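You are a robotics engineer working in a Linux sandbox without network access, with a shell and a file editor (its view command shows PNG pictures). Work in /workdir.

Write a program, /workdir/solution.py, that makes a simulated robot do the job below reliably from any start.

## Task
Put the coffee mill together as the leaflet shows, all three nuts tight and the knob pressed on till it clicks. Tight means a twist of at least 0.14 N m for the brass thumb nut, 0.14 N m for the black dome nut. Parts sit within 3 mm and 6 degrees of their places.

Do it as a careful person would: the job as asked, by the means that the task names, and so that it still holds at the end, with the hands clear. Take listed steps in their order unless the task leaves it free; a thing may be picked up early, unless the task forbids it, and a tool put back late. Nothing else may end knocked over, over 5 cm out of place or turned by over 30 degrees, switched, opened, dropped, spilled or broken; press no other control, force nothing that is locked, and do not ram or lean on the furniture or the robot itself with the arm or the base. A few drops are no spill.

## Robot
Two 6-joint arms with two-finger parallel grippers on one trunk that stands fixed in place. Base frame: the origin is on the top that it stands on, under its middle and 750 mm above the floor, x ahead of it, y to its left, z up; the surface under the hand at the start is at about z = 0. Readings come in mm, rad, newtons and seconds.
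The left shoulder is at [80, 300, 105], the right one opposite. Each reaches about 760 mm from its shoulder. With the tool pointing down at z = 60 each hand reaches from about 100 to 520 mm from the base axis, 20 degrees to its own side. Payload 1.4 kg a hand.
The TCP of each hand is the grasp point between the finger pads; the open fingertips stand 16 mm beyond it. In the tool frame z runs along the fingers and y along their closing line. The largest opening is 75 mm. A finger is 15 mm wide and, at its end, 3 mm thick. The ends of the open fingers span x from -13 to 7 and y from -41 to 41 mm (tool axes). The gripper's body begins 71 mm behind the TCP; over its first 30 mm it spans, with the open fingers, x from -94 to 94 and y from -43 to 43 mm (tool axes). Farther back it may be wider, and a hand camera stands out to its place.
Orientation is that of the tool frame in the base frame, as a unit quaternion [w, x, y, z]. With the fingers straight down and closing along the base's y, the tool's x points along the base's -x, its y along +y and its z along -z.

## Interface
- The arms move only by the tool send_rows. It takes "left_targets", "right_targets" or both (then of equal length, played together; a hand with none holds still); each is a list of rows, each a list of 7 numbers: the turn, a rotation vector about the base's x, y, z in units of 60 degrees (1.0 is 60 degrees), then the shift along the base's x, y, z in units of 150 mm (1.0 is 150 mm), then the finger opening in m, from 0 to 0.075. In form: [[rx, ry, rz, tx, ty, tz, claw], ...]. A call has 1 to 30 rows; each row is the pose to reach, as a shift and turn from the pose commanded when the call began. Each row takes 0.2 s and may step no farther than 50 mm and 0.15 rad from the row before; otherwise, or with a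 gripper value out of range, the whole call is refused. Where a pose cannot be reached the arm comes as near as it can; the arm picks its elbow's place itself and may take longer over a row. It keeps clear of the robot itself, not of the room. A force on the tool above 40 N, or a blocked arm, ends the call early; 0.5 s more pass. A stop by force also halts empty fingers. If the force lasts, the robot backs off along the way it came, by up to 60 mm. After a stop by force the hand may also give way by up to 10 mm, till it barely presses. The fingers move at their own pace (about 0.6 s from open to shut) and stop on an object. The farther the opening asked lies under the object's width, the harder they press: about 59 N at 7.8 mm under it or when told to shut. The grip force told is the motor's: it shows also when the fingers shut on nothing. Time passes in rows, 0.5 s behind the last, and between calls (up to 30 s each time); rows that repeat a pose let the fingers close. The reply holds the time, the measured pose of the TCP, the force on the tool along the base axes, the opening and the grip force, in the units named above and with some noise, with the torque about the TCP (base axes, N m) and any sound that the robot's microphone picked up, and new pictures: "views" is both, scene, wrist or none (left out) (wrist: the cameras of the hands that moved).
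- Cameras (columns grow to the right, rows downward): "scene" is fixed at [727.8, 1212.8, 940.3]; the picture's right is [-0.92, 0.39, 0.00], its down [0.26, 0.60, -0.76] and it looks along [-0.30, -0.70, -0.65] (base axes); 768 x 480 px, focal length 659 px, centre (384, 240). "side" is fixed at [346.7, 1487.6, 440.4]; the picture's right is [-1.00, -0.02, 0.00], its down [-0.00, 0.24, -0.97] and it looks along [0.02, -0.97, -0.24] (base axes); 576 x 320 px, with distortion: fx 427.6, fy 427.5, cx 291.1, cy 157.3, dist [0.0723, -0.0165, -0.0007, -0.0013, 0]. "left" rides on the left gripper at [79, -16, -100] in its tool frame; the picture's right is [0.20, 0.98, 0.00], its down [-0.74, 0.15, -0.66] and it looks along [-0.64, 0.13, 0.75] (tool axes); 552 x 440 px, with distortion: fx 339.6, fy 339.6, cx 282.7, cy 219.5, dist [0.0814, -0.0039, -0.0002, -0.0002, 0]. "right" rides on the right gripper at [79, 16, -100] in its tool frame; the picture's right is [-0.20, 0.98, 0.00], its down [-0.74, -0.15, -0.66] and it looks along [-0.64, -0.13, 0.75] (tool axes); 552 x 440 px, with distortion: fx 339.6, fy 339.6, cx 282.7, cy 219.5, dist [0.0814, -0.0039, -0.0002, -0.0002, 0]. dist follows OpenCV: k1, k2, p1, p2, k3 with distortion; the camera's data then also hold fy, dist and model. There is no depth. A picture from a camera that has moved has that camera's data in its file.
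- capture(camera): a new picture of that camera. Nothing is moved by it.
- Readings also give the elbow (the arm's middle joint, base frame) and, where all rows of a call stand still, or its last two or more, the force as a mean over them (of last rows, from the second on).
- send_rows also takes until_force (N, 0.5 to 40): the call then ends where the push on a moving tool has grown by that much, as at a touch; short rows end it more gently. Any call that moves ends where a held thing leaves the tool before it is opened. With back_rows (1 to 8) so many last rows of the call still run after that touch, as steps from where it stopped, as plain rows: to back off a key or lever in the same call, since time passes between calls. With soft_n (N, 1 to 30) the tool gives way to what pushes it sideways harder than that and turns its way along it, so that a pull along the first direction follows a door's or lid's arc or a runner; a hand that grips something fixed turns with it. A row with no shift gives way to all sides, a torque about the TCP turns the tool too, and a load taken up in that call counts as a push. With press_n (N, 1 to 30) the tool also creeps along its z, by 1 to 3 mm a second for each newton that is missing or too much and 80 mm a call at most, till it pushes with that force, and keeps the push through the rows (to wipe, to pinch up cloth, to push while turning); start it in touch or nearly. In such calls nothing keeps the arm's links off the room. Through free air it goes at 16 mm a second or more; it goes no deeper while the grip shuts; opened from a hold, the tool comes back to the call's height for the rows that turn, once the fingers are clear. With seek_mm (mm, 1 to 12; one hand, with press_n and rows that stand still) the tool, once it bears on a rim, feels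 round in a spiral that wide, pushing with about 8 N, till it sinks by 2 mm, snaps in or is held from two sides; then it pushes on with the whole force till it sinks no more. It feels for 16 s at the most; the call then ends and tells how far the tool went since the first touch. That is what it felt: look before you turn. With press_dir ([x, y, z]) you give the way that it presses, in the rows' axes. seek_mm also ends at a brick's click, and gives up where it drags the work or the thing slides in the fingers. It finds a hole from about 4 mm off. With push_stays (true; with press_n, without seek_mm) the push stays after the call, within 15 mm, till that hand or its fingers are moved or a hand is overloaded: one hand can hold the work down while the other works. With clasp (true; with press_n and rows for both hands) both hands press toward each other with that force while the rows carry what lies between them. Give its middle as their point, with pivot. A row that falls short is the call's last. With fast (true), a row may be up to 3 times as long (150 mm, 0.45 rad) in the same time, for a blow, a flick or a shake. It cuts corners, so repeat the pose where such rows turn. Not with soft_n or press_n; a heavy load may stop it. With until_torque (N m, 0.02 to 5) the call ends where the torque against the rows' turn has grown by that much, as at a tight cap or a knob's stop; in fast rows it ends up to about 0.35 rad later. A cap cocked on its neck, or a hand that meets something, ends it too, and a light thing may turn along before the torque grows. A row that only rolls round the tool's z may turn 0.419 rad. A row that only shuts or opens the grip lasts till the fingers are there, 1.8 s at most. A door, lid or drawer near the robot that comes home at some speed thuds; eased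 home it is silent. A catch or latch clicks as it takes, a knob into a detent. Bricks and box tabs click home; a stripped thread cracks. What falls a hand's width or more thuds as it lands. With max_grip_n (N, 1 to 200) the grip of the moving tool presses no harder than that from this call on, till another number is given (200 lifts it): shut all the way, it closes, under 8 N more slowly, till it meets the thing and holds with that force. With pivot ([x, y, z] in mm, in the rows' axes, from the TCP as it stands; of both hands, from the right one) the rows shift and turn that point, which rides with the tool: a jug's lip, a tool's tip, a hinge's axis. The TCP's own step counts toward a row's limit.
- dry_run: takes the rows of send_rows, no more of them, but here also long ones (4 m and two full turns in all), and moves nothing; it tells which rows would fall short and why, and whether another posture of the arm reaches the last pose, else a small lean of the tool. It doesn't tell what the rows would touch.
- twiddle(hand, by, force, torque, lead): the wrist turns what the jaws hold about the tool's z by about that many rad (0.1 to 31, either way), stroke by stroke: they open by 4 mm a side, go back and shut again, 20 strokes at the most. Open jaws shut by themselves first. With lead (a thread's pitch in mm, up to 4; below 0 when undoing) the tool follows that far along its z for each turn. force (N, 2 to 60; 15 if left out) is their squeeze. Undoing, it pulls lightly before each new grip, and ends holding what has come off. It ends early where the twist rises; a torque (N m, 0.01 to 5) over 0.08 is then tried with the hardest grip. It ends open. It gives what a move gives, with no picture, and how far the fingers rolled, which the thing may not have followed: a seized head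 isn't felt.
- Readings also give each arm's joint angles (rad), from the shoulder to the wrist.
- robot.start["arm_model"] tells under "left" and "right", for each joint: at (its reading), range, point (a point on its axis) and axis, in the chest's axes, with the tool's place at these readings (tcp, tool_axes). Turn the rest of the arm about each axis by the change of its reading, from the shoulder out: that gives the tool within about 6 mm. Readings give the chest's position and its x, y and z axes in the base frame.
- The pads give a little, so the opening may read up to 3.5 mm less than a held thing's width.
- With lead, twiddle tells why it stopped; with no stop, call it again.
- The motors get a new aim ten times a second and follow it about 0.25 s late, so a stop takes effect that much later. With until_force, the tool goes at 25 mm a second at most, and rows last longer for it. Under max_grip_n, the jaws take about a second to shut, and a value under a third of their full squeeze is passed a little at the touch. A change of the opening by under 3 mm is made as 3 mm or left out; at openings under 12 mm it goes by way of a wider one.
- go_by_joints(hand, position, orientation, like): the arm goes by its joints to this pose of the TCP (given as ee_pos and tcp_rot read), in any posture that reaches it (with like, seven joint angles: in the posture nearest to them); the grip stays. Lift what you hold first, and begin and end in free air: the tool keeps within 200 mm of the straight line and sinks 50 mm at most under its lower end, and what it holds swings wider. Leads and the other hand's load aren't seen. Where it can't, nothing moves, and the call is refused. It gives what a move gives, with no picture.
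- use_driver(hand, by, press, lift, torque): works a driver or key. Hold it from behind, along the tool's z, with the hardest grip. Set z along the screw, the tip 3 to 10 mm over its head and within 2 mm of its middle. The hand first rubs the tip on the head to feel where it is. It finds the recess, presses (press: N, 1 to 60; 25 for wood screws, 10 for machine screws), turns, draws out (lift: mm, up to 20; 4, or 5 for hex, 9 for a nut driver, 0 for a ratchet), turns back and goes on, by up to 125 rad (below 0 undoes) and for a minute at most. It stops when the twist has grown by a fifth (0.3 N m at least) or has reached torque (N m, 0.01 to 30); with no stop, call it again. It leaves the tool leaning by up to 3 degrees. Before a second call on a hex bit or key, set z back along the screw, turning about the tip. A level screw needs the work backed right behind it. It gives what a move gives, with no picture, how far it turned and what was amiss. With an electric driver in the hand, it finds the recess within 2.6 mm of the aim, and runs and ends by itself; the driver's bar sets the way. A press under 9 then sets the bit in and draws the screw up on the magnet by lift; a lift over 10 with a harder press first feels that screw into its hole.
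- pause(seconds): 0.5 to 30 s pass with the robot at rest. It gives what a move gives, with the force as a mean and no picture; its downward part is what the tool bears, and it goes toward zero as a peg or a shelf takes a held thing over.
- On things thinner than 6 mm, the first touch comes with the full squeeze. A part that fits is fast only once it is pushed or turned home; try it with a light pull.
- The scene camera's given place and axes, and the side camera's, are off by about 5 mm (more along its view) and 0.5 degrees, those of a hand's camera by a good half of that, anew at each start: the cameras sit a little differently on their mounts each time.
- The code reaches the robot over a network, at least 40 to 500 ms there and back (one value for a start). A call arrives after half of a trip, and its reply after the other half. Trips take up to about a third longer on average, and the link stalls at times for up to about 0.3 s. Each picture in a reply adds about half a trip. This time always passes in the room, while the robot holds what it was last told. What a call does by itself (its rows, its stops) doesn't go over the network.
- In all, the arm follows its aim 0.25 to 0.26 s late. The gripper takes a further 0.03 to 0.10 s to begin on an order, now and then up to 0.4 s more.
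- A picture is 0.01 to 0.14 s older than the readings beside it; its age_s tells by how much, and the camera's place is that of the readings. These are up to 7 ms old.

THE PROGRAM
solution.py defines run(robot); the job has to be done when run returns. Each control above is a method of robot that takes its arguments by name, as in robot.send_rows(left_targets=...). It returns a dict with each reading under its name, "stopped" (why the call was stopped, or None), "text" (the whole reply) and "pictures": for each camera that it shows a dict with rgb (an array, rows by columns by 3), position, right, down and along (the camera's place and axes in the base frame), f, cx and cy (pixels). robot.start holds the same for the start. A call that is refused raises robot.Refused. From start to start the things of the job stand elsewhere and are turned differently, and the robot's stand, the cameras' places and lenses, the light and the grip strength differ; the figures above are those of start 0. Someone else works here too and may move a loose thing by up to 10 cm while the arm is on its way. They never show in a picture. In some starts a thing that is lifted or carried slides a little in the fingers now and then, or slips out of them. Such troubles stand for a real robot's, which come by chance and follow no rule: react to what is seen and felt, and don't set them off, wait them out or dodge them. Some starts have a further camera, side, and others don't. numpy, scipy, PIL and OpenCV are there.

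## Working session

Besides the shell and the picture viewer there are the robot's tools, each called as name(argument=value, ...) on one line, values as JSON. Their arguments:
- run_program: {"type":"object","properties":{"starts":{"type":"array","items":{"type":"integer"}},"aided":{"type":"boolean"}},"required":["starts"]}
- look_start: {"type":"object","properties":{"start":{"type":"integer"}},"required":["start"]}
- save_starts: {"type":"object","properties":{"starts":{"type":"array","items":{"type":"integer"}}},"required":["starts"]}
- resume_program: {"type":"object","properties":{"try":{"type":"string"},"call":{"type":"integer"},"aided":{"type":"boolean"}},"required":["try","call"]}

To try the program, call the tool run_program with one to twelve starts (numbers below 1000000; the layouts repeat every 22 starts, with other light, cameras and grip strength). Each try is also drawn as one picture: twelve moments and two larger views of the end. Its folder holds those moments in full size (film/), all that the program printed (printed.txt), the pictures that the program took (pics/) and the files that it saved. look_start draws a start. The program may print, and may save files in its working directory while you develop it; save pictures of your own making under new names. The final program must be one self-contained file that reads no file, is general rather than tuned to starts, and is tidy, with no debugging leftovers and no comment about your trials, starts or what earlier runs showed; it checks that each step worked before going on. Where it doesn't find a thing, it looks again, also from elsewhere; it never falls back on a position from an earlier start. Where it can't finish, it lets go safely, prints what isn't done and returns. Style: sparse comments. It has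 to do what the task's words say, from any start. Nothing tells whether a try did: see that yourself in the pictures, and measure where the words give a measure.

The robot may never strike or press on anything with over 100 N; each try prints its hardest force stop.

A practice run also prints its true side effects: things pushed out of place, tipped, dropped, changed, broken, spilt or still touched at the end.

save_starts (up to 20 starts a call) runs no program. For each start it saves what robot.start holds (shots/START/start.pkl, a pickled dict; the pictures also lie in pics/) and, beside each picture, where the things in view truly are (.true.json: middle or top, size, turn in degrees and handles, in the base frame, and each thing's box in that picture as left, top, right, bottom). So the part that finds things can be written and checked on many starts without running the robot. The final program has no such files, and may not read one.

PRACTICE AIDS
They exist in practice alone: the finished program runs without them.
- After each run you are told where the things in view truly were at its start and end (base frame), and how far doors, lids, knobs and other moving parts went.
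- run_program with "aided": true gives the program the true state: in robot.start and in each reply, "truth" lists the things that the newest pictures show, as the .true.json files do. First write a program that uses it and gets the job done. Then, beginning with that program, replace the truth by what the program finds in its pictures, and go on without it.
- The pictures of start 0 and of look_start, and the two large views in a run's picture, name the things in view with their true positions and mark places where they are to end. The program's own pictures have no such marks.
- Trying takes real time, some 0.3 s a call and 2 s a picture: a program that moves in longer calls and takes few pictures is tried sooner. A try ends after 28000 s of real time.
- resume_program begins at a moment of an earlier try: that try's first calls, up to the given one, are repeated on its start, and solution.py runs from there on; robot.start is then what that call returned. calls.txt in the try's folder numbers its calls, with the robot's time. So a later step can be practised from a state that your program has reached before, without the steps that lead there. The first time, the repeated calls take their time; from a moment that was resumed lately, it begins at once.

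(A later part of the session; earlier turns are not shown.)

```bash
cd /workdir; cat src/60_world.py
```

```text
# ---------------------------------------------------------------- the table and what is on it

SEEN = 0.56
ON_TABLE = spread((3, 3, 0.1), (0.1, 0.1, 3))
SKIN = finger_skin()
MAST = 52.0
MAST_LINE = vec(0, 0, 70), vec(-162, 0, 540)
GAZES = [rx(0.29) @ ry(aside) for aside in (0, 0.22, -0.22, 0.42, -0.42)]
MIDWAY = vec(0, -0.18, 1.5, 1.33, 0, 0)


class Thing:
    """A part, or the easel. Its pose counts from its parent: an arm, another thing or the table (None)."""

    def __init__(self, belief, name, solid):
        self.belief, self.name, self.kind, self.solid = belief, name, name.split()[0], solid
        self.node, self.parent, self.known, self.done = belief.add(ON_TABLE), None, False, False
        self.slack, self.hint, self.fast = ON_TABLE, None, False
        self.height = solid.hi[2] + 14 * (name == "spindle")
        self.skin = solid.P[np.unique(np.round(solid.P / 6), axis=0, return_index=True)[1]]

    def tool(self):
        return self.node.value() if self.parent is None else self.parent.tool() @ self.node.value()

    @property
    def T(self):
        return self.node.T if self.parent is None else self.parent.T @ self.node.T

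    @property
    def middle(self):
        return apply(self.T, self.solid.middle)

    @property
    def top(self):
        return apply(self.T, self.solid.hull)[:, 2].max()

    def hang(self, parent, slack):
        U = self.tool()
        self.belief.assign(self.node, U if parent is None else parent.tool().inverse() @ U)
        self.parent, self.slack = parent, slack

    def put(self, T, cov, parent=None, slack=ON_TABLE):
        self.belief.reset(self.node, T, cov)
        self.parent, self.slack, self.known = parent, slack, True

    def lay(self, T, mm):
        """Note that it lies on the table about as T has it."""
        T = self.solid.resting(*apply(T, self.solid.middle)[:2], self.solid.level(T))
        self.put(T, self.solid.sliding(T, mm, 4), None, self.solid.sliding(T, 3, 4))
        self.done = False

    def lose(self, near):
        self.hang(None, ON_TABLE)
        self.known, self.hint = False, near

    @property
    def root(self):
        return self.parent.root if isinstance(self.parent, Thing) else self

    def on(self, other):
        return self is other or isinstance(self.parent, Thing) and self.parent.on(other)


def balls(arm, q, width):
    """Middles and radii of balls that cover an arm; the hand's come first, and their number."""
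    frames = arm.frames(q, True)
    y, half = -17.0 * arm.side, max(32.0, width / 2 + 8)
    hand = [(a, b, -79, 19) for a in (-78, -55, -32, -10) for b in np.linspace(-half, half, 5)]
    hand += [(87, y, -107, 21), (50, y, -112, 10), (15, y, -118, 10), (-44, 0, -118, 32), (-44, 0, -160, 32)]
    fingers = [np.c_[(SKIN + (0, width / 2, 0)) * (1, s, 1), np.zeros(len(SKIN))] for s in (1, -1)]
    hand = np.vstack(fingers + [hand])
    shoulder, elbow, wrist = (frames[k][:3, 3] for k in (1, 2, 3))
    P = np.vstack([apply(frames[6] @ arm.wander.T, hand[:, :3]), apply(frames[4], [(45, 0, 0), (70, 0, 0), (0, 0, 38)]),
                   np.linspace(wrist, elbow, 6), np.linspace(elbow, shoulder, 6)[1:4]])
    return P, np.r_[hand[:, 3], 33, 33, 33, 38, [42] * 8], len(hand) + 2


def outer_balls(arm, q, width):
    P, r, _ = balls(arm, q, width)
    some = (r > 0) | (np.arange(len(r)) % 5 == 0)
    return np.vstack([np.c_[P[some], np.maximum(r[some], 5)], [*arm.base[:3, 3], 60]])


def self_room(arm, q, P, r):
    """The least gap between some balls and the arm's own foot, column, shoulder and upper arm."""
    post, (shoulder, elbow) = arm.base[:3, 3], (T[:3, 3] for T in arm.frames(q)[1:3])
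    foot = np.linalg.norm(np.maximum(np.abs(P - post * (1, 1, 0)) - (0, 77, 43), 0), axis=1)
    return (np.min([foot - 36, segment_distance(P, post * (1, 1, 0), post) - 55,
                    np.linalg.norm(P - shoulder, axis=1) - 64, segment_distance(P, shoulder, elbow) - 48], 0) - r).min()


def apart(a, b):
    return (cdist(a[:, :3], b[:, :3]) - a[:, 3:] - b[:, 3]).min()


def segment_distance(P, a, b):
    t = np.clip((P - a) @ (b - a) / ((b - a) @ (b - a)), 0, 1)
    return np.linalg.norm(P - a - t[:, None] * (b - a), axis=1)


def explore(arm, ends, free, rng):
    """Grow random trees of postures from both ends till they meet. Gives the way after the first end, or None."""
    trees = [[(q, [q])] for q in ends]

    def grow(tree, goal, most):
        q, way = min(tree, key=lambda node: norm((node[0] - goal) * LEVER))
        new = q + (goal - q) * min(1.0, most / (norm((goal - q) * LEVER) + 1e-6))
        if arm.leeway(new) > min(0.02, arm.leeway(q)) and free(q, new):
            tree.append((new, way + [new]))
            return True
        return False

    for n in range(900):
        tree, other = trees[n % 2], trees[1 - n % 2]
        goal = RAISED + (ends[0] + (ends[1] - ends[0]) * rng.random()) * (1, 0, 0, 0, 0, 1)
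        goal = (goal if n % 6 < 4 else ends[n % 2]) + rng.normal(size=6) * 130 / LEVER
        if grow(tree, goal, rng.uniform(30, 130)) and grow(other, tree[-1][0], np.inf):
            way = trees[0][-1][1] + trees[1][-1][1][-2::-1]
            for k in range(len(way) - 2, 0, -1):
                if norm((way[k + 1] - way[k - 1]) * LEVER) < 260 and free(way[k - 1], way[k + 1]):
                    del way[k]
            return way[1:]
    return None


class World:
    def __init__(self, robot):
        self.robot, self.belief, self.solids = robot, Belief(), kit()
        self.left, self.right = self.arms = [Arm(robot, name, self.belief) for name in ("left", "right")]
        names = ["easel", "body", "drawer", "hopper", "lid", "block", "spindle", "crank", "ring", "wheel", "knob",
                 "dome", "nut 1", "nut 2"]
        self.things = {name: Thing(self.belief, name, self.solids[name.split()[0]]) for name in names}
        self.scene = self.belief.add(spread((4, 4, 8), 0.5), Picture(robot.start["pictures"]["scene"]).given)
        self.fingers = [Solid([finger(s)], 2) for s in (1, -1)]
        self.slide = Solid([box(*SLIDE)], 8, 4)
        self.jaws = Solid([finger(1, OPEN), finger(-1, OPEN)], 1)
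        self.jaws.keep_edges(self.jaws.P[:, 2] > np.where(self.jaws.P[:, 0] > 0, -48, -40))
        self.rng, self.table = np.random.default_rng(1), None

    def __getitem__(self, name):
        return self.things[name]

    def other(self, arm):
        return self.right if arm is self.left else self.left

    # ------------------------------------------------------------ room to move

    def obstacles(self, arm=None, skip=()):
        """Solids and their poses; a fitted crank that has swung out of sight may be anywhere on its circle."""
        things = [t for t in self.things.values() if t not in skip and (arm is None or t.parent is not arm)]
        return [(t.solid, t.T) if t.known else (self.solids["sweep"], t.T) for t in things
                if t.known or t.done and t.name == "crank"]

    def floor(self):
        """The height up to which things may stand that haven't been found."""
        lost = [t for t in self.things.values() if not t.known and t.name != "easel"]
        riders = [t.top for t in self.things.values() if t.known and any(t.on(other) for other in lost)]
        return max([t.height for t in lost] + riders, default=0.0)

    def rooms(self, arm, path, width, load=None, obstacles=None, floor=None, alone=False):
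        """For each posture, the least gap between the arm, with a load (thing, pose in the tool), and all else."""
        points, own, post = [], [], arm.base[:3, 3]
        for q in path:
            P, r, hand = balls(arm, q, width)
            if load:
                extra = apply(arm.place(q) @ load[1], load[0].skin)
                P, r, hand = np.vstack([extra, P]), np.r_[np.zeros(len(extra)), r], hand + len(extra)
            own.append(self_room(arm, q, P[:hand], r[:hand]))
            points.append(P)
        P, r = np.vstack(points), np.tile(r, len(path))
        gap = np.minimum(np.hypot(P[:, 0], P[:, 1]), segment_distance(P, *MAST_LINE)) - MAST
        floor, upper_arm = self.floor() if floor is None else floor, np.hypot(*(P - post).T[:2]) < 110
        gap = np.minimum(gap, P[:, 2] - np.where(upper_arm, min(floor, 120), floor))
        if self.table is not None:
            gap = np.minimum(gap, self.unknown(arm, P))
        other = self.other(arm)
        Q = outer_balls(other, other.rest if alone else other.q, other.width)
        near = np.all((P > Q[:, :3].min(0) - 150) & (P < Q[:, :3].max(0) + 150), 1)
        if near.any():
            gap[near] = np.minimum(gap[near], (cdist(P[near], Q[:, :3]) - Q[:, 3]).min(1) - 10)
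        for solid, T in self.obstacles(arm) if obstacles is None else obstacles:
            near = np.linalg.norm(P - apply(T, solid.middle), axis=1) - r < solid.radius + 40
            if near.any():
                gap[near] = np.minimum(gap[near], solid.distance(apply(inv(T), P[near])))
        return np.minimum((gap - r).reshape(len(path), -1).min(1), own)

    def unknown(self, arm, P):
        """How far points stay from where others' things may stand, beside ours, or a wall, behind the easel."""
        beyond, (x, y, _) = self.beyond_table(P), apply(inv(self["easel"].T), P).T
        wall = np.max([125 - y - 0.2 * np.abs(x), 45 - beyond, 262 - np.hypot(*(P - arm.base[:3, 3]).T[:2])], 0)
        return np.minimum(wall, np.maximum(170 - beyond, P[:, 2] - 135))

    def mark_table(self):
        """Take as the free table only what lies between the things that have been seen on it."""
        P = [apply(t.T, t.solid.hull)[:, :2] for t in self.things.values() if t.known]
        P += [circle(40, 8, *self.left.base[:2, 3]), circle(40)]
        self.table = ConvexHull(np.vstack(P + ([] if self.table is None else [self.table.points[self.table.vertices]])))

    def beyond_table(self, P):
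        return (P[..., :2] @ self.table.equations[:, :2].T + self.table.equations[:, 2]).max(-1)

    def room(self, *arguments, **options):
        return self.rooms(*arguments, **options).min()

    def carried(self, arm):
        return arm.held and (arm.held, arm.held.node.T)

    def route(self, arm, goal, roam=False):
        """Joint values to pass on the way to a goal; where the way is long, above all that is loose."""
        width, load, obstacles = max(arm.width, arm.opening), self.carried(arm), self.obstacles(arm)
        tops = [t.top for t in self.things.values() if t.known and not (t.done or t is arm.held or t.name == "easel")]
        height = np.clip(max(tops, default=0) + 16, 60, 135) if load else 135
        ends = np.array([arm.q, goal])
        have = self.rooms(arm, ends, width, load, obstacles) - 1.5

        def free(a, b):
            path = np.linspace(a, b, 2 + int(norm((b - a) * LEVER) / 18))
            need = np.minimum((have + slope * cdist(path * LEVER, ends * LEVER)).min(1), most)
            return np.all(self.rooms(arm, path, width, load, obstacles) > need)

        def raised(q):
            low, high = (v + q * (1, 0, 0, 0, 0, 1) for v in (MIDWAY, RAISED))
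            return [q + (low - q) * t for t in (0, 0.1, 0.2, 0.3, 0.45, 0.7)] + list(np.linspace(low, high, 4))

        def aloft(q):
            T = arm.place(q)
            P = apply(T, [(0, 0, TIP), (87, 0, -107)])
            lowest = apply(T @ load[1], load[0].skin)[:, 2].min() if load else np.inf
            return min(P[0, 2], P[1, 2] - 21, lowest) > height

        for slope, most in ((0.08, 20), (0.03, 12), (0, 5)):
            if norm((goal - arm.q) * LEVER) < 160 and free(arm.q, goal):
                return [goal]
            options = [[v for v in raised(q) if not roam and aloft(v) and free(q, v)] for q in ends]
            for (_, a), (_, b) in sorted(itertools.product(*map(enumerate, options)), key=lambda p: p[0][0] + p[1][0]):
                if free(a, b):
                    return [a, b, goal]
            way = explore(arm, ends, free, self.rng)
            if way:
                return way
        raise Stuck(f"no free way for the {arm.name} arm")

    def travel(self, arm, goal, alone=True):
        """Take the arm to joint values; the other arm first makes way unless both are at work."""
        if goal is None:
            raise Stuck(f"the {arm.name} hand cannot reach")
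        if alone:
            self.park(self.other(arm))
        for attempt in range(4):
            way = self.route(arm, goal, attempt > 1)
            whole = arm.follow([b for a, b in zip([arm.q] + way, way[:-1]) if norm(b - a) > 0.01] + [goal])
            if whole or norm((goal - arm.q) * LEVER) < 25:
                return
        raise Stuck(f"the {arm.name} arm is held up")

    def park(self, arm):
        if norm((arm.q - arm.rest) * LEVER) > 30:
            self.travel(arm, arm.rest, False)

    def open(self, arm, opening):
        """Set the empty fingers, once they are clear of everything."""
        for attempt in range(3):
            if min(self.room(arm, [arm.q], width) for width in np.linspace(arm.width, opening, 4)) > 5:
                break
            if attempt < 2:
                self.rise(arm, 25)
            else:
                self.park(arm)
        arm.jaws(opening)

    def rise(self, arm, height):
        """Lift the hand straight up, or as nearly so as the arm allows."""
        ways = (UP, unit(UP - arm.T[:3, 2]), -arm.T[:3, 2])
        for within, way, share in itertools.product((2, 12), ways, (1, 0.7)):
            path = arm.straight(arm.T, shifted(arm.T, way * height * share), 9, within)
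            if path:
                arm.follow(path, 10)
                return

    def attach(self, arm, thing, point):
        """Note that the fingers have shut on a point of a thing, which centres and squares it."""
        T = inv(arm.T) @ thing.T
        at_point = inv(T) @ pose(apply(T, point))
        A = adjoint(at_point)
        thing.hang(arm, A @ spread((1.2, 0.5, 1.2), (1, 2.5, 1.2)) @ A.T)
        arm.held, arm.held_width = thing, arm.width
        self.belief.loosen(thing.node, A @ spread((0.4, 2, 0.3), (1.5, 0.5, 2)) @ A.T)
        U, axis = thing.node.value() @ at_point, T[:3, 2]
        square = pose(U.T[:3, 3] * (1, 0, 1), rot(np.cross(axis, unit(axis * (1, 0, 1)))))
        self.belief.tell(U, square, (FREE, 0.3, FREE), (1.0 if abs(axis[1]) < 0.2 else FREE, FREE, FREE))

    def spin(self, yaw):
        """Note that the spindle has been turned so that the crank points about this way."""
        node = self["spindle"].node
        node.T = node.T @ flat(0, 0, yaw - yaw_of(self["crank"].T))
        self.belief.loosen(node, spread(0.0, (0, 0, 10)))

    # ------------------------------------------------------------ looking

    def hand(self, arm):
        fingers = [(f, arm.T @ pose((0, s * arm.width / 2, 0))) for f, s in zip(self.fingers, (1, -1))]
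        return fingers + [(self.slide, arm.T)]

    def hands(self, camera, arm=None):
        """The grippers' parts as (solid, pose in the camera's axes, margin)."""
        return [(solid, inv(camera) @ T, 0.6 if a is arm else 1.5 if a.held else 12)
                for a in self.arms for solid, T in self.hand(a)]

    def screens(self, camera, arm=None, skip=None):
        """All that may hide a thing."""
        return self.hands(camera, arm) + [(t.solid, inv(camera) @ t.T, -0.3 if t.parent or skip and skip.parent else 1.0)
                                          for t in self.things.values() if t.known and t is not skip]

    def measure(self, pic, camera, thing, arm=None, slack=None, need=SEEN):
        """Refine a thing's pose, and the camera's, on one picture. Gives the fit, or None."""
        slack = thing.slack if slack is None else slack
        U = camera().inverse() @ thing.tool()
        fit = locate(pic, thing.solid, U.T, self.belief.spread(U) + slack, self.screens(camera().T, arm, thing),
                     self.rng)
        if fit is None or fit.score < need * thing.solid.crisp:
            return None
        info, pull = fit.blunted()
        fit.moved = surprise(self.belief.spread(U), twist(U.T, fit.T), info, pull) > 18
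        if fit.moved:
            self.belief.loosen(thing.node, slack)
        self.belief.update(U, fit.T, info, pull)
        return fit

    def snap(self, arm):
        return Picture(self.robot.capture(camera=arm.name)["pictures"][arm.name])

    def sight(self, pic, arm, thing):
        """Measure a thing; where it isn't as expected, allow for a greater shift."""
        fit = self.measure(pic, arm.camera, thing, arm)
        for times in (16, 64) if thing is arm.held and thing.solid.radius > 35 else (16,):
            fit = fit or self.measure(pic, arm.camera, thing, arm, times * thing.slack, SEEN + 0.08)
        return fit

    def look(self, arm, *things, keen=()):
        """Take a picture and refine what the hand holds, then the given things, large ones first."""
        pic, things = self.snap(arm), sorted({*things, *keen} - {arm.held}, key=lambda t: (-t.solid.radius, t.name))
        fits = {arm.held: self.sight(pic, arm, arm.held)} if arm.held else {}
        for t in things:
            if t.known:
                fits[t] = self.sight(pic, arm, t) if t in keen else self.measure(pic, arm.camera, t, arm)
        return fits

    def near(self, point):
        return [t for t in self.things.values() if t.known and t.name != "easel" and not (t.done and t.name == "ring")
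                and norm((t.middle - point) * (1, 1, 0.5)) < 130 + t.solid.radius]

    def watch(self, arm, part=None, keenly=False, eye=None):
        """Look at what a hand holds and at all that is joined to a part. Gives whether each of the two showed."""
        root = part and part.root
        joined = [t for t in self.things.values() if t.on(root) and not (t.name == "ring" and self["hopper"].done)]
        fits = self.look(eye or arm, *joined, keen=[part] * keenly + [arm.held] * bool(eye))
        proofs = joined if part is root or part.name == "spindle" else [part]
        return bool(fits.get(arm.held)), any(map(fits.get, proofs))

    def watch_across(self, arm, part, point):
        """The same with the other hand's camera as well, from the side. Gives whether the part showed."""
        eye, held = self.other(arm), arm.held
        own, toward = unit(point - arm.camera().T[:3, 3]), bearing(point - eye.base[:3, 3])
        skip = [t for t in self.things.values() if t is held or t.solid.distance(apply(inv(t.T), [point]))[0] < 8]
        wishes = [unit(rz(toward + turn) @ (1, 0, -0.5)) for turn in (0, 0.9, -0.9, 1.8, -1.8)]
        views = (self.vantage(eye, point, wish, 140 + held.solid.radius, skip, own) for wish in wishes)
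        try:
            self.travel(eye, next((q for q in views if q is not None), None), False)
        except Stuck:
            self.park(eye)
            return False
        self.belief.loosen(held.node, about(held.solid.middle, spread(1.5, 1.5)))
        self.watch(arm, part)
        found = self.watch(arm, part, True, eye)[1]
        self.park(eye)
        return found

    def confirm(self, arm, part):
        sought = part.root if part.name == "spindle" else part
        if not self.check(arm, sought):
            raise Stuck(f"the {sought.name} is not where it was")

    def check(self, arm, thing):
        """Whether a thing is about where it was thought to be; if not, it counts as lost."""
        if self.look(arm, *self.near(thing.middle), keen=[thing]).get(thing):
            return True
        back, toward = arm.q, unit((thing.middle - arm.base[:3, 3]) * (1, 1, 0))
        riders = [t for t in self.things.values() if t.on(thing)]
        views = [self.vantage(arm, thing.middle, rz(side) @ toward - 1.2 * UP, 130 + thing.solid.radius, riders)
                 for side in (0.7, -0.7)]
        if thing.done and all(q is None for q in views):
            return True
        for q in views:
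            if q is not None:
                self.travel(arm, q, False)
                if self.look(arm, *self.near(thing.middle), keen=[thing]).get(thing):
                    self.travel(arm, back, False)
                    return True
        if thing.parent is self["block"]:
            thing.parent.lose(thing.parent.middle)
        thing.lose(thing.middle)
        return False

    def vantage(self, arm, point, wish, far=190.0, skip=(), across=UP):
        """A posture from which the hand camera sees a point: as nearly along `wish` as it can, not along `across`."""
        n, noise = 30000, self.rng.normal
        ways = unit(unit(wish) + noise(size=(n, 3)) * self.rng.uniform(0, 0.7, (n, 1)))
        sides, times = unit(np.cross(ways, noise(size=(n, 3)))), 1 + np.abs(noise(0, 0.8, n))
        C = np.tile(np.eye(4), (n, 1, 1))
        C[:, :3] = np.stack([sides, np.cross(ways, sides), ways, point - ways * far * times[:, None]], 2)
        gaze = np.arange(n) % len(GAZES)
        T = C @ np.array([inv(arm.mount.T @ pose(R=R)) for R in GAZES])[gaze]
        cost = np.arccos(np.minimum(ways @ unit(wish), 1)) + 0.5 * times + 0.4 * T[:, 2, 2] + 0.2 * ((gaze + 1) // 2)
        cost += 0.15 * arm.strain(arm.backward(T))
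        obstacles, load = self.obstacles(arm), self.carried(arm)
        blinds = self.obstacles(arm, skip) + self.hand(self.other(arm))
        cramped = np.linalg.norm(np.stack([C, T])[..., :2, 3] - arm.base[:2, 3], axis=2).min(0) < 110
        cost[cramped | (ways[:, 2] > -0.35) | (ways @ across > 0.65) | (T[:, 2, 3] < self.floor() + 25)] = np.inf
        for k in np.argsort(cost)[:min(250, np.isfinite(cost).sum())]:
            before = blinds + ([(load[0].solid, T[k] @ load[1])] if load else [])
            if not any(solid.hides(apply(inv(at), [point]), apply(inv(at), C[k, :3, 3]))[0] for solid, at in before):
                q = arm.solve(T[k], 0.05)
                if q is not None and self.room(arm, [q], max(arm.width, arm.opening), load, obstacles) > 14:
                    return q
        return None

    def wake(self, arm):
        """Correct the hand camera's place by the outline of the open fingers, and lift the hand."""
        U, pic = arm.mount.value().inverse(), Picture(self.robot.start["pictures"][arm.name])
        fit = locate(pic, self.jaws, U.T, self.belief.spread(U) + spread(0.3, 0.1), (), self.rng)
        if fit and fit.score > 0.6:
            self.belief.update(U, fit.T, *fit.blunted())
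        arm.anchor(arm.q)
        arm.follow([arm.q + (0, -0.15, -0.09, 0, 0, 0), RAISED + arm.q * (1, 0, 0, 0, 0, 0)])
```

```bash
cd /workdir; cat src/70_search.py src/78_finder.py
```

```text
# ---------------------------------------------------------------- finding things

GLARE = (-0.09, 0.03, 0.35)
TINTS = {  # how much greener, warmer and brighter than the table round it a thing looks
    "body": [(-0.08, 0.05, -0.15), (-0.07, 0.2, -0.55)],
    "drawer": [(-0.03, 0.48, 0.05), (-0.05, 0.35, -0.5)], "hopper": [(-0.11, 0.8, -0.7), (-0.09, 0.5, -0.4)],
    "lid": [(-0.08, 0.7, -0.3), (-0.06, 0.45, 0.2), GLARE], "block": [(-0.03, 0.36, 0.22)],
    "spindle": [(-0.04, 0.05, -0.3), GLARE], "crank": [(-0.08, 0, 0), GLARE], "ring": [(-0.05, 0, -0.2), GLARE],
    "wheel": [(-0.08, 0.02, -0.25)], "knob": [(-0.11, 0.34, -0.52)], "dome": [(-0.07, 0, -0.5)],
    "nut": [(0.09, 0.55, -0.15), (0, 0.3, 0.3), GLARE]}
GREEN = 2.0
DRAWINGS = [(-162, 217), (-40, 42), (115, 48)]
BLANKS = [(-175, 258), (-100, 258), (-110, 170), (-105, 45), (25, 45), (-90, 75), (60, 45), (185, 25), (180, 80)]


class View:
    """A picture of a hand's camera or the scene camera, with where the robot was when it was taken."""

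    def __init__(self, world, pic, arm=None):
        self.world, self.pic, self.arm, then = world, pic, arm, arm and arm.camera()
        self.source = (lambda: then) if arm else world.scene.value
        self.rigid = world.hands(self.camera, arm)
        self.robot = np.zeros(pic.size[::-1], np.uint8)
        columns = [(*a.base[:2, 3], z, 42) for a in world.arms for z in (0, 50, 100)]
        columns += [(0, 0, z, MAST) for z in (0, 40)] + [(*p, 25) for p in np.linspace(*MAST_LINE, 20)]
        for plate in (rounded(38, 103, 5) + a.base[:2, 3] - (5, 0) for a in world.arms):
            self.cover(self.robot, apply(inv(self.camera), np.c_[plate, np.zeros(len(plate))]))
        for *p, radius in np.vstack([columns] + [outer_balls(a, a.q, a.width) for a in world.arms if a is not arm]):
            C = apply(inv(self.camera), p)
            if C[2] > 1.5 * radius:
                cv2.circle(self.robot, pic.project(C).astype(int).tolist(), int(radius * pic.focal[0] / C[2]), 1, -1)

    @property
    def camera(self):
        return self.source().T

    def screens(self, thing):
        return self.rigid + [(t.solid, inv(self.camera) @ t.T, 1.0) for t in self.world.things.values()
                             if t.known and not t.on(thing)]

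    def cover(self, mask, P):
        if np.any(P[:, 2] > 25):
            cv2.fillConvexPoly(mask, cv2.convexHull(self.pic.project(P[P[:, 2] > 25]).astype(np.int32)), 1)

    def bare(self, thing):
        """Which pixels show neither the robot nor anything known."""
        taken = self.robot.copy()
        for solid, T, _ in self.screens(thing):
            self.cover(taken, apply(T, solid.shell))
        return 1 - cv2.dilate(taken, np.ones((3, 3)))

    def spots(self, thing, bare, centre, reach, count):
        """Places within reach of a centre where the table has a patch of a thing's size and tint."""
        solid = thing.solid
        size = min(solid.hi[:2] - solid.lo[:2]) / 2
        fine = math.ceil(size / 15)
        n = math.ceil((reach + 2.5 * size) / (size / 4))
        ticks = (np.arange(-n * fine, n * fine) + 0.5) * size / 4 / fine
        level = np.full((len(ticks),) * 2, min(solid.middle[2] * 1.2, 1.3 * size))
        P = np.dstack([*np.meshgrid(centre[0] + ticks, centre[1] + ticks), level])
        C = apply(inv(self.camera), P)
        uv = self.pic.project(C)
        valid = self.pic.within(uv) & (C[..., 2] > 50) & (self.pic.sample(bare, uv) > 0)
        if valid.sum() < 10:
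            return []
        patch = self.pic.sample(self.pic.tints, uv)
        green = np.percentile(patch[valid, 0], 75)
        patch[~valid] = np.median(patch[valid & (np.abs(patch[..., 0] - green) <= 1)], 0)
        patch, P = (cv2.resize(a, (2 * n, 2 * n), interpolation=cv2.INTER_AREA) for a in (patch, P))
        table = cv2.medianBlur(np.clip(patch * 8 + (128, 128, 0), 0, 255).astype(np.uint8), 21) / 8 - (16, 16, 0)
        change = cv2.GaussianBlur(patch - table, (0, 0), 2)
        scores = []
        for tint in TINTS[thing.kind] / TINT_SPREAD:
            along = change @ unit(tint)
            aside = np.linalg.norm(change - along[..., None] * unit(tint), axis=2)
            scores.append(np.tanh(along / norm(tint)) - 0.5 * aside / norm(tint))
        score = np.max(scores, 0) - 0.2 * np.maximum(0.6 * green - table[..., 0], 0)
        score[np.linalg.norm(P[..., :2] - centre[:2], axis=2) > reach] = -1
        return [P[int(v) + n, int(u) + n, :2] for value, (u, v) in peaks(score, count, 4) if value > 0.1]

    def boards(self, easel, centre, reach, count):
        """The best fits of the leaflet: not green, with its dark drawings and with the table before it."""
        pic, back, ticks, starts = self.pic, inv(self.camera), np.arange(-reach, reach + 1, 10), []
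        bare = self.bare(easel)
        grid = np.array([(centre[0] + x, centre[1] + y, 0) for x in ticks for y in ticks if math.hypot(x, y) < reach])
        probes = np.vstack([apply(BOARD, np.c_[DRAWINGS + BLANKS, np.zeros(12)]), [(x, -120, 0) for x in (-150, 0, 150)]])
        tints = np.where(bare[..., None] > 0, cv2.blur(pic.tints, (7, 7)), np.nan).astype(np.float32)
        P, along, maps = easel.solid.P[::4], easel.solid.T[::4], pic.edge_maps(3)
        for R in map(rz, np.arange(90) * 4 * DEG):
            at = grid[unit(grid - self.world.left.base[:3, 3] * (1, 1, 0)) @ R[:, 1] > 0.5]
            if not len(at):
                continue
            uv = pic.project(apply(back, at[:, None] + probes @ R.T))
            green, _, light = np.where(pic.within(uv), np.moveaxis(pic.sample(tints, uv), 2, 0), np.nan)
            green = np.nan_to_num(np.tanh(green - GREEN))
            darker = np.nan_to_num(np.tanh(light[:, 3:12].reshape(-1, 3, 3) - light[:, :3, None] - 0.5)).mean((1, 2))
            look = darker + np.minimum(green[:, 12:].mean(1), 0.3) - np.maximum(green[:, 3:12].mean(1), -0.3)
            at, look = at[look > 0.4], look[look > 0.4]
            uv, ahead = (pic.project(apply(back, at[:, None] + Q @ R.T)) for Q in (P, P + along))
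            bins = np.round(np.arctan2(*(ahead - uv)[..., ::-1].transpose(2, 0, 1)) * 12 / PI + 6).astype(int) % 12
            u, v = np.clip(uv.round().astype(int), 0, np.subtract(pic.size, 1)).transpose(2, 0, 1)
            score = np.mean(np.where(pic.within(uv) & (bare[v, u] > 0), maps[bins, v, u] / 127, 0.15), 1) + 0.3 * look
            starts += [(score[k], look[k], back @ pose(at[k], R)) for k in np.argsort(-score)[:2]]
        fits = []
        for _, look, T in sorted(starts, key=lambda s: -s[0])[:count]:
            fits.append(self.refine(easel, T, self.screens(easel), 4))
            fits[-1].worth += 0.5 * (look - 1.2)
        return sorted(fits, key=lambda f: -f.worth)

    def refine(self, thing, T, screens, width):
        A, solid = adjoint(inv(T)), thing.solid
        cov = A @ self.world.belief.spread(self.source()) @ A.T + solid.sliding(self.camera @ T, 30, 10)
        cov += spread(0.5, 0.5)
        fit = Fit(self.pic, solid, T, T, cov, screens, (width, 2.5, 1.5, 1.0))
        odd = surprise(cov, twist(T, fit.T), *fit.blunted()) if fit.shown else 0
        fit.place = self.camera @ fit.T
        fit.worth = fit.score / solid.crisp ** 0.5 - 0.07 * math.log1p(odd / 6) - 0.2 * max(0.8 - fit.part, 0)
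        return fit

    def flaw(self, thing, T, bare):
        """How badly the colours inside and round an outline suit a thing that lies on the table."""
        pic, solid = self.pic, thing.solid
        uv = pic.project(apply(T, solid.hull))
        pad = 7 + 0.05 * np.ptp(uv, axis=0).max()
        uv = np.stack(np.meshgrid(*np.linspace(uv.min(0) - pad, uv.max(0) + pad, 30).T), -1).reshape(-1, 2)
        uv = uv[pic.within(uv) & (pic.sample(bare, uv) > 0)]
        far = norm(apply(T, solid.middle))
        P, eye, pixel = apply(inv(T), pic.rays(uv) * (far + 2 * solid.radius)), inv(T)[:3, 3], far / pic.focal[0]
        inside, around = solid.hides(P, eye), solid.hides(P, eye, pad * pixel) & ~solid.hides(P, eye, 2.5 * pixel)
        if inside.sum() < 5 or around.sum() < 5:
            return 1.0
        inside, around = pic.sample(pic.tints, uv[inside]), pic.sample(pic.tints, uv[around])
        table = np.median(around, 0)
        miss = np.linalg.norm(np.median(inside, 0) - table - TINTS[thing.kind] / TINT_SPREAD, axis=1).min()
        mixed = np.mean((np.abs(around[:, 0] - table[0]) > 1.4) | (around[:, 1] > table[1] + 2))
        return 0.1 * max(miss - 1.3, 0) + 0.4 * mixed + 0.15 * max(GREEN - table[0], 0)

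    def examine(self, thing, spot, bare, attitudes, slide=0.6):
        """The best fit of a thing that lies in one of the attitudes near a spot of the table, or None."""
        pic, solid, camera, starts = self.pic, thing.solid, self.camera, []
        back = inv(camera)
        middle = apply(back, (*spot, solid.middle[2]))
        pixels = solid.radius * pic.focal[0] / norm(middle)
        screens = [s for s in self.screens(thing) if overlaps(solid, pose(middle - solid.middle), *s[:2])]
        for R in attitudes:
            T = back @ solid.resting(*spot, R)
            line = Outline(pic, solid, T, screens, 120 if slide > 0.2 else 300)
            score = line.slide(T, int(4 + slide * pixels), min(5, 1 + int(slide * pixels / 18)))
            for value, shift in peaks(score, 2) if line.shown > 0.4 * line.whole else ():
                ray = camera[:3, :3] @ pic.rays(pic.project(apply(T, solid.middle)) + shift)
                drop = apply(camera @ T, solid.middle)[2] - camera[2, 3]
                starts.append((value, back @ solid.resting(*(camera[:3, 3] + ray * drop / ray[2])[:2], R)))
        starts = sorted(starts, key=lambda s: -s[0])[:min(6, 1 + len(attitudes))]
        fits = [self.refine(thing, T, screens, 2 + pixels / 25) for _, T in starts]
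        fits = [fit for fit in fits if fit.part > 0.4]
        for fit in fits:
            lay = thing.hint is not None and thing.hint[2] < solid.radius
            tipped = lay and abs(tilt_of(fit.place) - tilt_of(thing.T)) > 25 * DEG
            fit.worth -= self.flaw(thing, fit.T, bare) + 0.08 * tipped
            fit.spot = apply(fit.place, solid.middle)
        return best_of(fits)

    def sightings(self, thing, centre, reach, count):
        """The best fit at each of the likeliest spots, best first. Only what has been lost may have tipped over."""
        bare, solid = self.bare(thing), thing.solid
        stances = solid.stances[:1 if thing.hint is None else None]
        fits = (best_of(self.examine(thing, spot, bare, solid.attitudes(stance)) for stance in stances)
                for spot in self.spots(thing, bare, centre, reach, count))
        return sorted(filter(None, fits), key=lambda f: -f.worth)

    def closely(self, thing, spot, reach):
        """Sightings near a spot, each tried again in all its turns."""
        bare, solid = self.bare(thing), thing.solid
        fits = self.sightings(thing, spot, reach, 3) + [self.examine(thing, spot[:2], bare, solid.attitudes(solid.stances[0]))]
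        found = []
        for fit in sorted(filter(None, fits), key=lambda f: -f.worth):
            if fit.worth > 0 and all(norm(fit.spot - other.spot) > 0.6 * solid.radius for other in found):
                attitudes = solid.attitudes(solid.level(fit.place))
                found.append(best_of([fit, self.examine(thing, fit.spot[:2], bare, attitudes, 0.15)]))
        return found


def best_of(fits):
    return max(filter(None, fits), key=lambda f: f.worth, default=None)

# ---------------------------------------------------------------- looking for what is lost

SURE = 0.45
ON_BLOCK = spread((0.4, 0.4, 0.1), (0.5, 0.5, 3))
CLAMPED = spread(0.6, (1, 1, 5))
ASIDE = (1.1, -0.5), (-0.4, 0.8), (2.1, -1.6)
LOOKOUT = vec(0, -0.45, 1.62, 1.48, 0, 0)


class Finder:
    """Finds things in pictures of the whole table and makes sure of each from close by."""

    def __init__(self, world):
        self.world, self.tried, self.views, eye = world, [], [], world.scene.T
        self.centre = eye[:3, 3] - eye[:3, 2] * eye[2, 3] / eye[2, 2]

    def lost(self):
        return [t for t in self.world.things.values() if not t.known]

    def survey(self):
        self.find_lost()
        self.square(self.world["body"])
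        self.face(self.world["body"])

    def find_lost(self):
        world, self.tried, self.views = self.world, [], []
        scenes, again = itertools.tee(self.scenes())
        if not world["easel"].known:
            self.find_easel(again)
        for thing in self.lost():
            seats = [SEATS[thing.name]] * (8 if thing.done else 2) if thing.name in SEATS else []
            seats += [STAND] * (thing.name == "spindle")
            if thing.hint is not None and not thing.known and not any(self.in_seat(thing, seat) for seat in seats):
                self.inspect(thing, thing.hint, 150)
        for n, view in enumerate(itertools.chain(scenes, self.close_ups()) if self.lost() else ()):
            self.follow_up(view, n)
            if not self.lost():
                return
        if self.lost():
            raise Stuck("not found: " + ", ".join(t.name for t in self.lost()))

    def scenes(self):
        """The scene camera's pictures, with the arms swung aside in several ways."""
        world = self.world
        for swings in ASIDE:
            for arm, swing in zip(world.arms, swings):
                world.travel(arm, RAISED + (swing, 0, 0, 0, 0, 0), False)
            yield View(world, Picture(world.robot.capture(camera="scene")["pictures"]["scene"]))

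    def lookouts(self):
        """Pictures all round from a hand that stays drawn in and aloft."""
        world, arm = self.world, self.world.left
        for swing in (-0.4, -0.8, 0, 0.4, -1.2, 0.8):
            world.travel(arm, LOOKOUT + (swing, 0, 0, 0, 0, 0))
            yield View(world, world.snap(arm), arm)

    def close_ups(self):
        """The close pictures taken so far, then the table patch by patch."""
        world = self.world
        yield from self.views[:]
        patches = np.array([(x, y, 0) for x in range(-3, 4) for y in range(-3, 4)]) * 190 + self.centre
        near = next((t.hint for t in self.lost() if t.hint is not None), self.centre)
        for patch in sorted(patches[world.beyond_table(patches) < 170], key=lambda p: norm(p - near)):
            arm = self.approach(patch, -UP, 340, world.things.values())
            if arm:
                yield View(world, world.snap(arm), arm)

    def find_easel(self, scenes):
        """Find the leaflet, which stands high, before the hands reach out anywhere."""
        easel, found = self.world["easel"], []
        for view in itertools.chain(scenes, self.lookouts()):
            found += [(fit.worth, fit, view) for fit in view.boards(easel, self.centre, 560, 8)[:1]]
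            if found and found[-1][0] > 0.8:
                break
        worth, fit, view = max(found, key=lambda f: f[0], default=(0, None, None))
        if worth < 0.4:
            raise Stuck("not found: the leaflet")
        self.note(easel, fit, view.source())

    def follow_up(self, view, n):
        """Inspect the places where a picture seems to show lost things; the later it is, the less sure they may be."""
        world = self.world
        for thing in self.lost():
            if thing.known or thing.name == "spindle" and not world["block"].known:
                continue
            centre = world["body"].middle if world["body"].known else self.centre
            fits = view.sightings(thing, centre, 450 if thing.name == "body" else 680, 6)
            for fit in fits:
                fit.worth -= max(norm(fit.spot - centre) - 450, 0) / 1000
            for fit in sorted(fits, key=lambda f: -f.worth)[:3]:
                if fit.worth > max(0.3 - 0.06 * n, 0.15) and not thing.known and self.vacant(thing, fit.spot):
                    self.inspect(thing, fit.spot, 70, 2 * (fit.worth > SURE))
            if thing.known and not view.arm:
                world.measure(view.pic, view.source, thing)

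    def vacant(self, thing, spot):
        return all(t.solid.distance(apply(inv(t.T), [spot]))[0] > 6 for t in self.world.things.values()
                   if t.known and not t.on(thing))

    def approach(self, point, wish, far, skip=()):
        """Bring a hand's camera before a point. Gives the arm, or None."""
        world = self.world
        for arm in sorted(world.arms, key=lambda a: norm(point - a.base[:3, 3]) - 250 * (a is world.left)):
            if norm(point - arm.base[:3, 3]) < 950:
                world.park(world.other(arm))
                q = world.vantage(arm, point, wish, far, skip)
                if q is not None:
                    world.travel(arm, q)
                    return arm
        return None

    def inspect(self, thing, spot, reach, again=0):
        """Look at a place from close by, and again from elsewhere as long as something like the thing shows there."""
        if sum(other is thing and norm(spot - place) < 30 for other, place in self.tried) > again:
            return
        self.tried.append((thing, spot))
        start, slant = self.world.rng.uniform(0, 2 * PI), 0.4 if thing.hint is None else 0.9
        for n in range(4):
            arm = self.approach(spot, rz(start + 2.4 * n) @ (slant, 0, -1), 150 + reach / 2 + thing.solid.radius,
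                                [t for t in self.world.things.values() if t.on(thing)])
            fit = arm and self.recognise(arm, thing, spot, reach, SURE - 0.03 * n)
            if thing.known or not fit or fit.worth < 0.18 + 0.05 * n:
                return
            spot, reach = fit.spot, 70

    def recognise(self, arm, thing, spot, reach, sure):
        """Note the lost things that fit near a spot better than any like them. Gives the sought one's best fit."""
        world = self.world
        pic = world.snap(arm)
        for other in world.near(spot) + [world["easel"]]:
            world.measure(pic, arm.camera, other, arm)
        view, kinds = View(world, pic, arm), {}
        self.views += [view] * (len(self.views) < 12)
        for other in sorted(world.things.values(), key=lambda t: (t is not thing, t.known)):
            searched = other.hint is not None or other.name not in ("spindle", "easel")
            if other is thing or searched and not other.done and 0.45 < other.solid.radius / thing.solid.radius < 2.2:
                kinds.setdefault(other.kind, other)
        fits, taken, rest = [(fit, t) for t in kinds.values() for fit in view.closely(t, spot, reach)], [], []
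        for fit, other in sorted(fits, key=lambda f: -f[0].worth - 0.002 * f[1].solid.radius):
            if any(norm(fit.spot - p) < r for p, r in taken) or not self.vacant(other, fit.spot):
                continue
            if fit.worth > sure:
                taken.append((fit.spot, other.solid.radius))
                if not other.known:
                    self.note(other, fit, arm.camera())
                    if other.name == "block" and not world["spindle"].known:
                        self.mount_spindle(pic, arm)
            elif other is thing:
                rest.append(fit)
        return best_of(rest)

    def note(self, thing, fit, camera):
        if thing.name == "body" and thing.hint is not None:
            thing.lay(flat(*fit.place[:2, 3], yaw_of(thing.T) + wrap(yaw_of(fit.place) - yaw_of(thing.T), PI / 2)), 10)
        else:
            thing.lay(fit.place, 40)
            self.world.belief.update(camera.inverse() @ thing.tool(), fit.T, *fit.blunted())
        self.world.mark_table()

    def mount_spindle(self, pic, arm):
        spindle, block = self.world["spindle"], self.world["block"]
        spindle.put(pose(STAND.place), ON_BLOCK, block, ON_BLOCK)
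        if not self.world.measure(pic, arm.camera, spindle, arm, need=0.45):
            spindle.lose(block.middle)

    def square(self, body):
        """Give the body a quarter turn in the belief if its studs and notches show better that way."""
        world, marks = self.world, []
        arm = self.approach(apply(body.T, PLATE * UP), -UP, 240, [body])
        pic = arm and world.snap(arm)
        fit = arm and world.sight(pic, arm, body)
        if not fit:
            body.lose(body.middle)
            body.hint = None
            raise Stuck("the body cannot be made out")
        for T in (fit.T, fit.T @ flat(0, 0, PI / 2)):
            line = Outline(pic, body.solid, T, world.screens(arm.camera().T, arm, body), 1500)
            inner = (line.P[:, 2] > POCKET) & (np.abs(line.P[:, :2]).max(1) < 58)
            marks.append(line.weight[inner] @ (line.equations(T, 1.5)[2][inner] - 0.35))
        if marks[1] > marks[0]:
            self.turn(body, PI / 2)

    def turn(self, body, angle):
        self.world.belief.assign(body.node, body.node.value() @ flat(0, 0, angle))
        self.world.belief.loosen(body.node, ON_TABLE)

    def face(self, body):
        """Turn the body round in the belief if the wall with the dark opening proves to be the other one."""
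        world, votes = self.world, []
        strips = np.array([[(s * x, 0, z) for s in (1, -1) for x in xs for z in (32, 38, 44)]
                           for xs in ((50, 53, 56), (38, 40.5, 43))], float)
        for side in (-1, 1, -1, 1):
            out = body.T[:3, 1] * side
            arm = len(votes) < 2 and self.approach(apply(body.T, (0, 75 * side, 35)), -out - 0.9 * UP, 230)
            if arm:
                pic = world.snap(arm)
                fit = world.sight(pic, arm, body)
                P = strips + (0, 65 * side, 0)
                if fit and unit(inv(fit.T)[:3, 3] - P[0, 0])[1] * side > 0.3:
                    C = apply(fit.T, P)
                    seen = pic.within(pic.project(C))
                    for solid, T, grow in world.screens(arm.camera().T, arm, body):
                        seen &= ~solid.hides(apply(inv(T), C.reshape(-1, 3)), inv(T)[:3, 3], grow).reshape(seen.shape)
                    if seen.sum(1).min() > 6:
                        light = pic.sample(pic.tone, pic.project(C)).mean(2)
                        votes.append(side * (light[0, seen[0]].mean() - light[1, seen[1]].mean() - 0.12))
        if not votes:
            raise Stuck("the body's front cannot be made out")
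        if sum(votes) > 0:
            self.turn(body, PI)

    def in_seat(self, thing, seat):
        """Look for a part in a seat and on the way into it."""
        world, parent = self.world, self.world[seat.parent]
        if not parent.known or not parent.done and seat is not STAND:
            return False
        spot = apply(parent.T @ pose(seat.place), thing.solid.middle * (thing.name != "crank"))
        if norm((thing.hint - spot)[:2]) > 40 + thing.solid.radius:
            return False
        out = parent.T[:3, 1] if seat.level else rz(world.rng.uniform(0, 2 * PI))[:, 0]
        mill = [t for t in world.things.values() if t.on(parent.root) or t.on(thing)]
        arm = self.approach(spot, 0.6 * out - UP, 160 + 1.5 * thing.solid.radius, mill)
        if not arm:
            return False
        pic, found, crank = world.snap(arm), [], thing.name == "crank"
        world.sight(pic, arm, parent.root)
        U, A, clamped = arm.camera().inverse() @ parent.tool(), adjoint(seat.frame), crank and world["dome"].fast
        loose = CLAMPED if clamped else A @ spread((1.5, 1.5, 6), (3, 3, 6)) @ A.T
        screens = world.screens(arm.camera().T, arm, thing)
        for height, turn in itertools.product(np.arange(0, 1 if clamped else seat.gates[0], 11), TURNS if crank else [0]):
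            V = U @ (pose(seat.place) @ seat.frame @ flat(0, 0, turn, height) @ inv(seat.frame))
            fit = locate(pic, thing.solid, V.T, world.belief.spread(V) + loose, screens, world.rng)
            if fit and fit.part > 0.3 + 0.2 * crank and fit.score > (SEEN + 0.1) * thing.solid.crisp:
                found.append((fit.score - 0.004 * fit.surprise, inv(U.T) @ fit.T))
        if found:
            T = max(found, key=lambda f: f[0])[1]
            if clamped:
                thing.put(pose(seat.place, rz(yaw_of(T))), spread(0.4, (1, 1, 2)), parent, CLAMPED)
            else:
                thing.put(T, spread(1.0, 2.0), parent, LOOSE.get(thing.name, spread(1.0, 2.0)))
        return bool(found)
```

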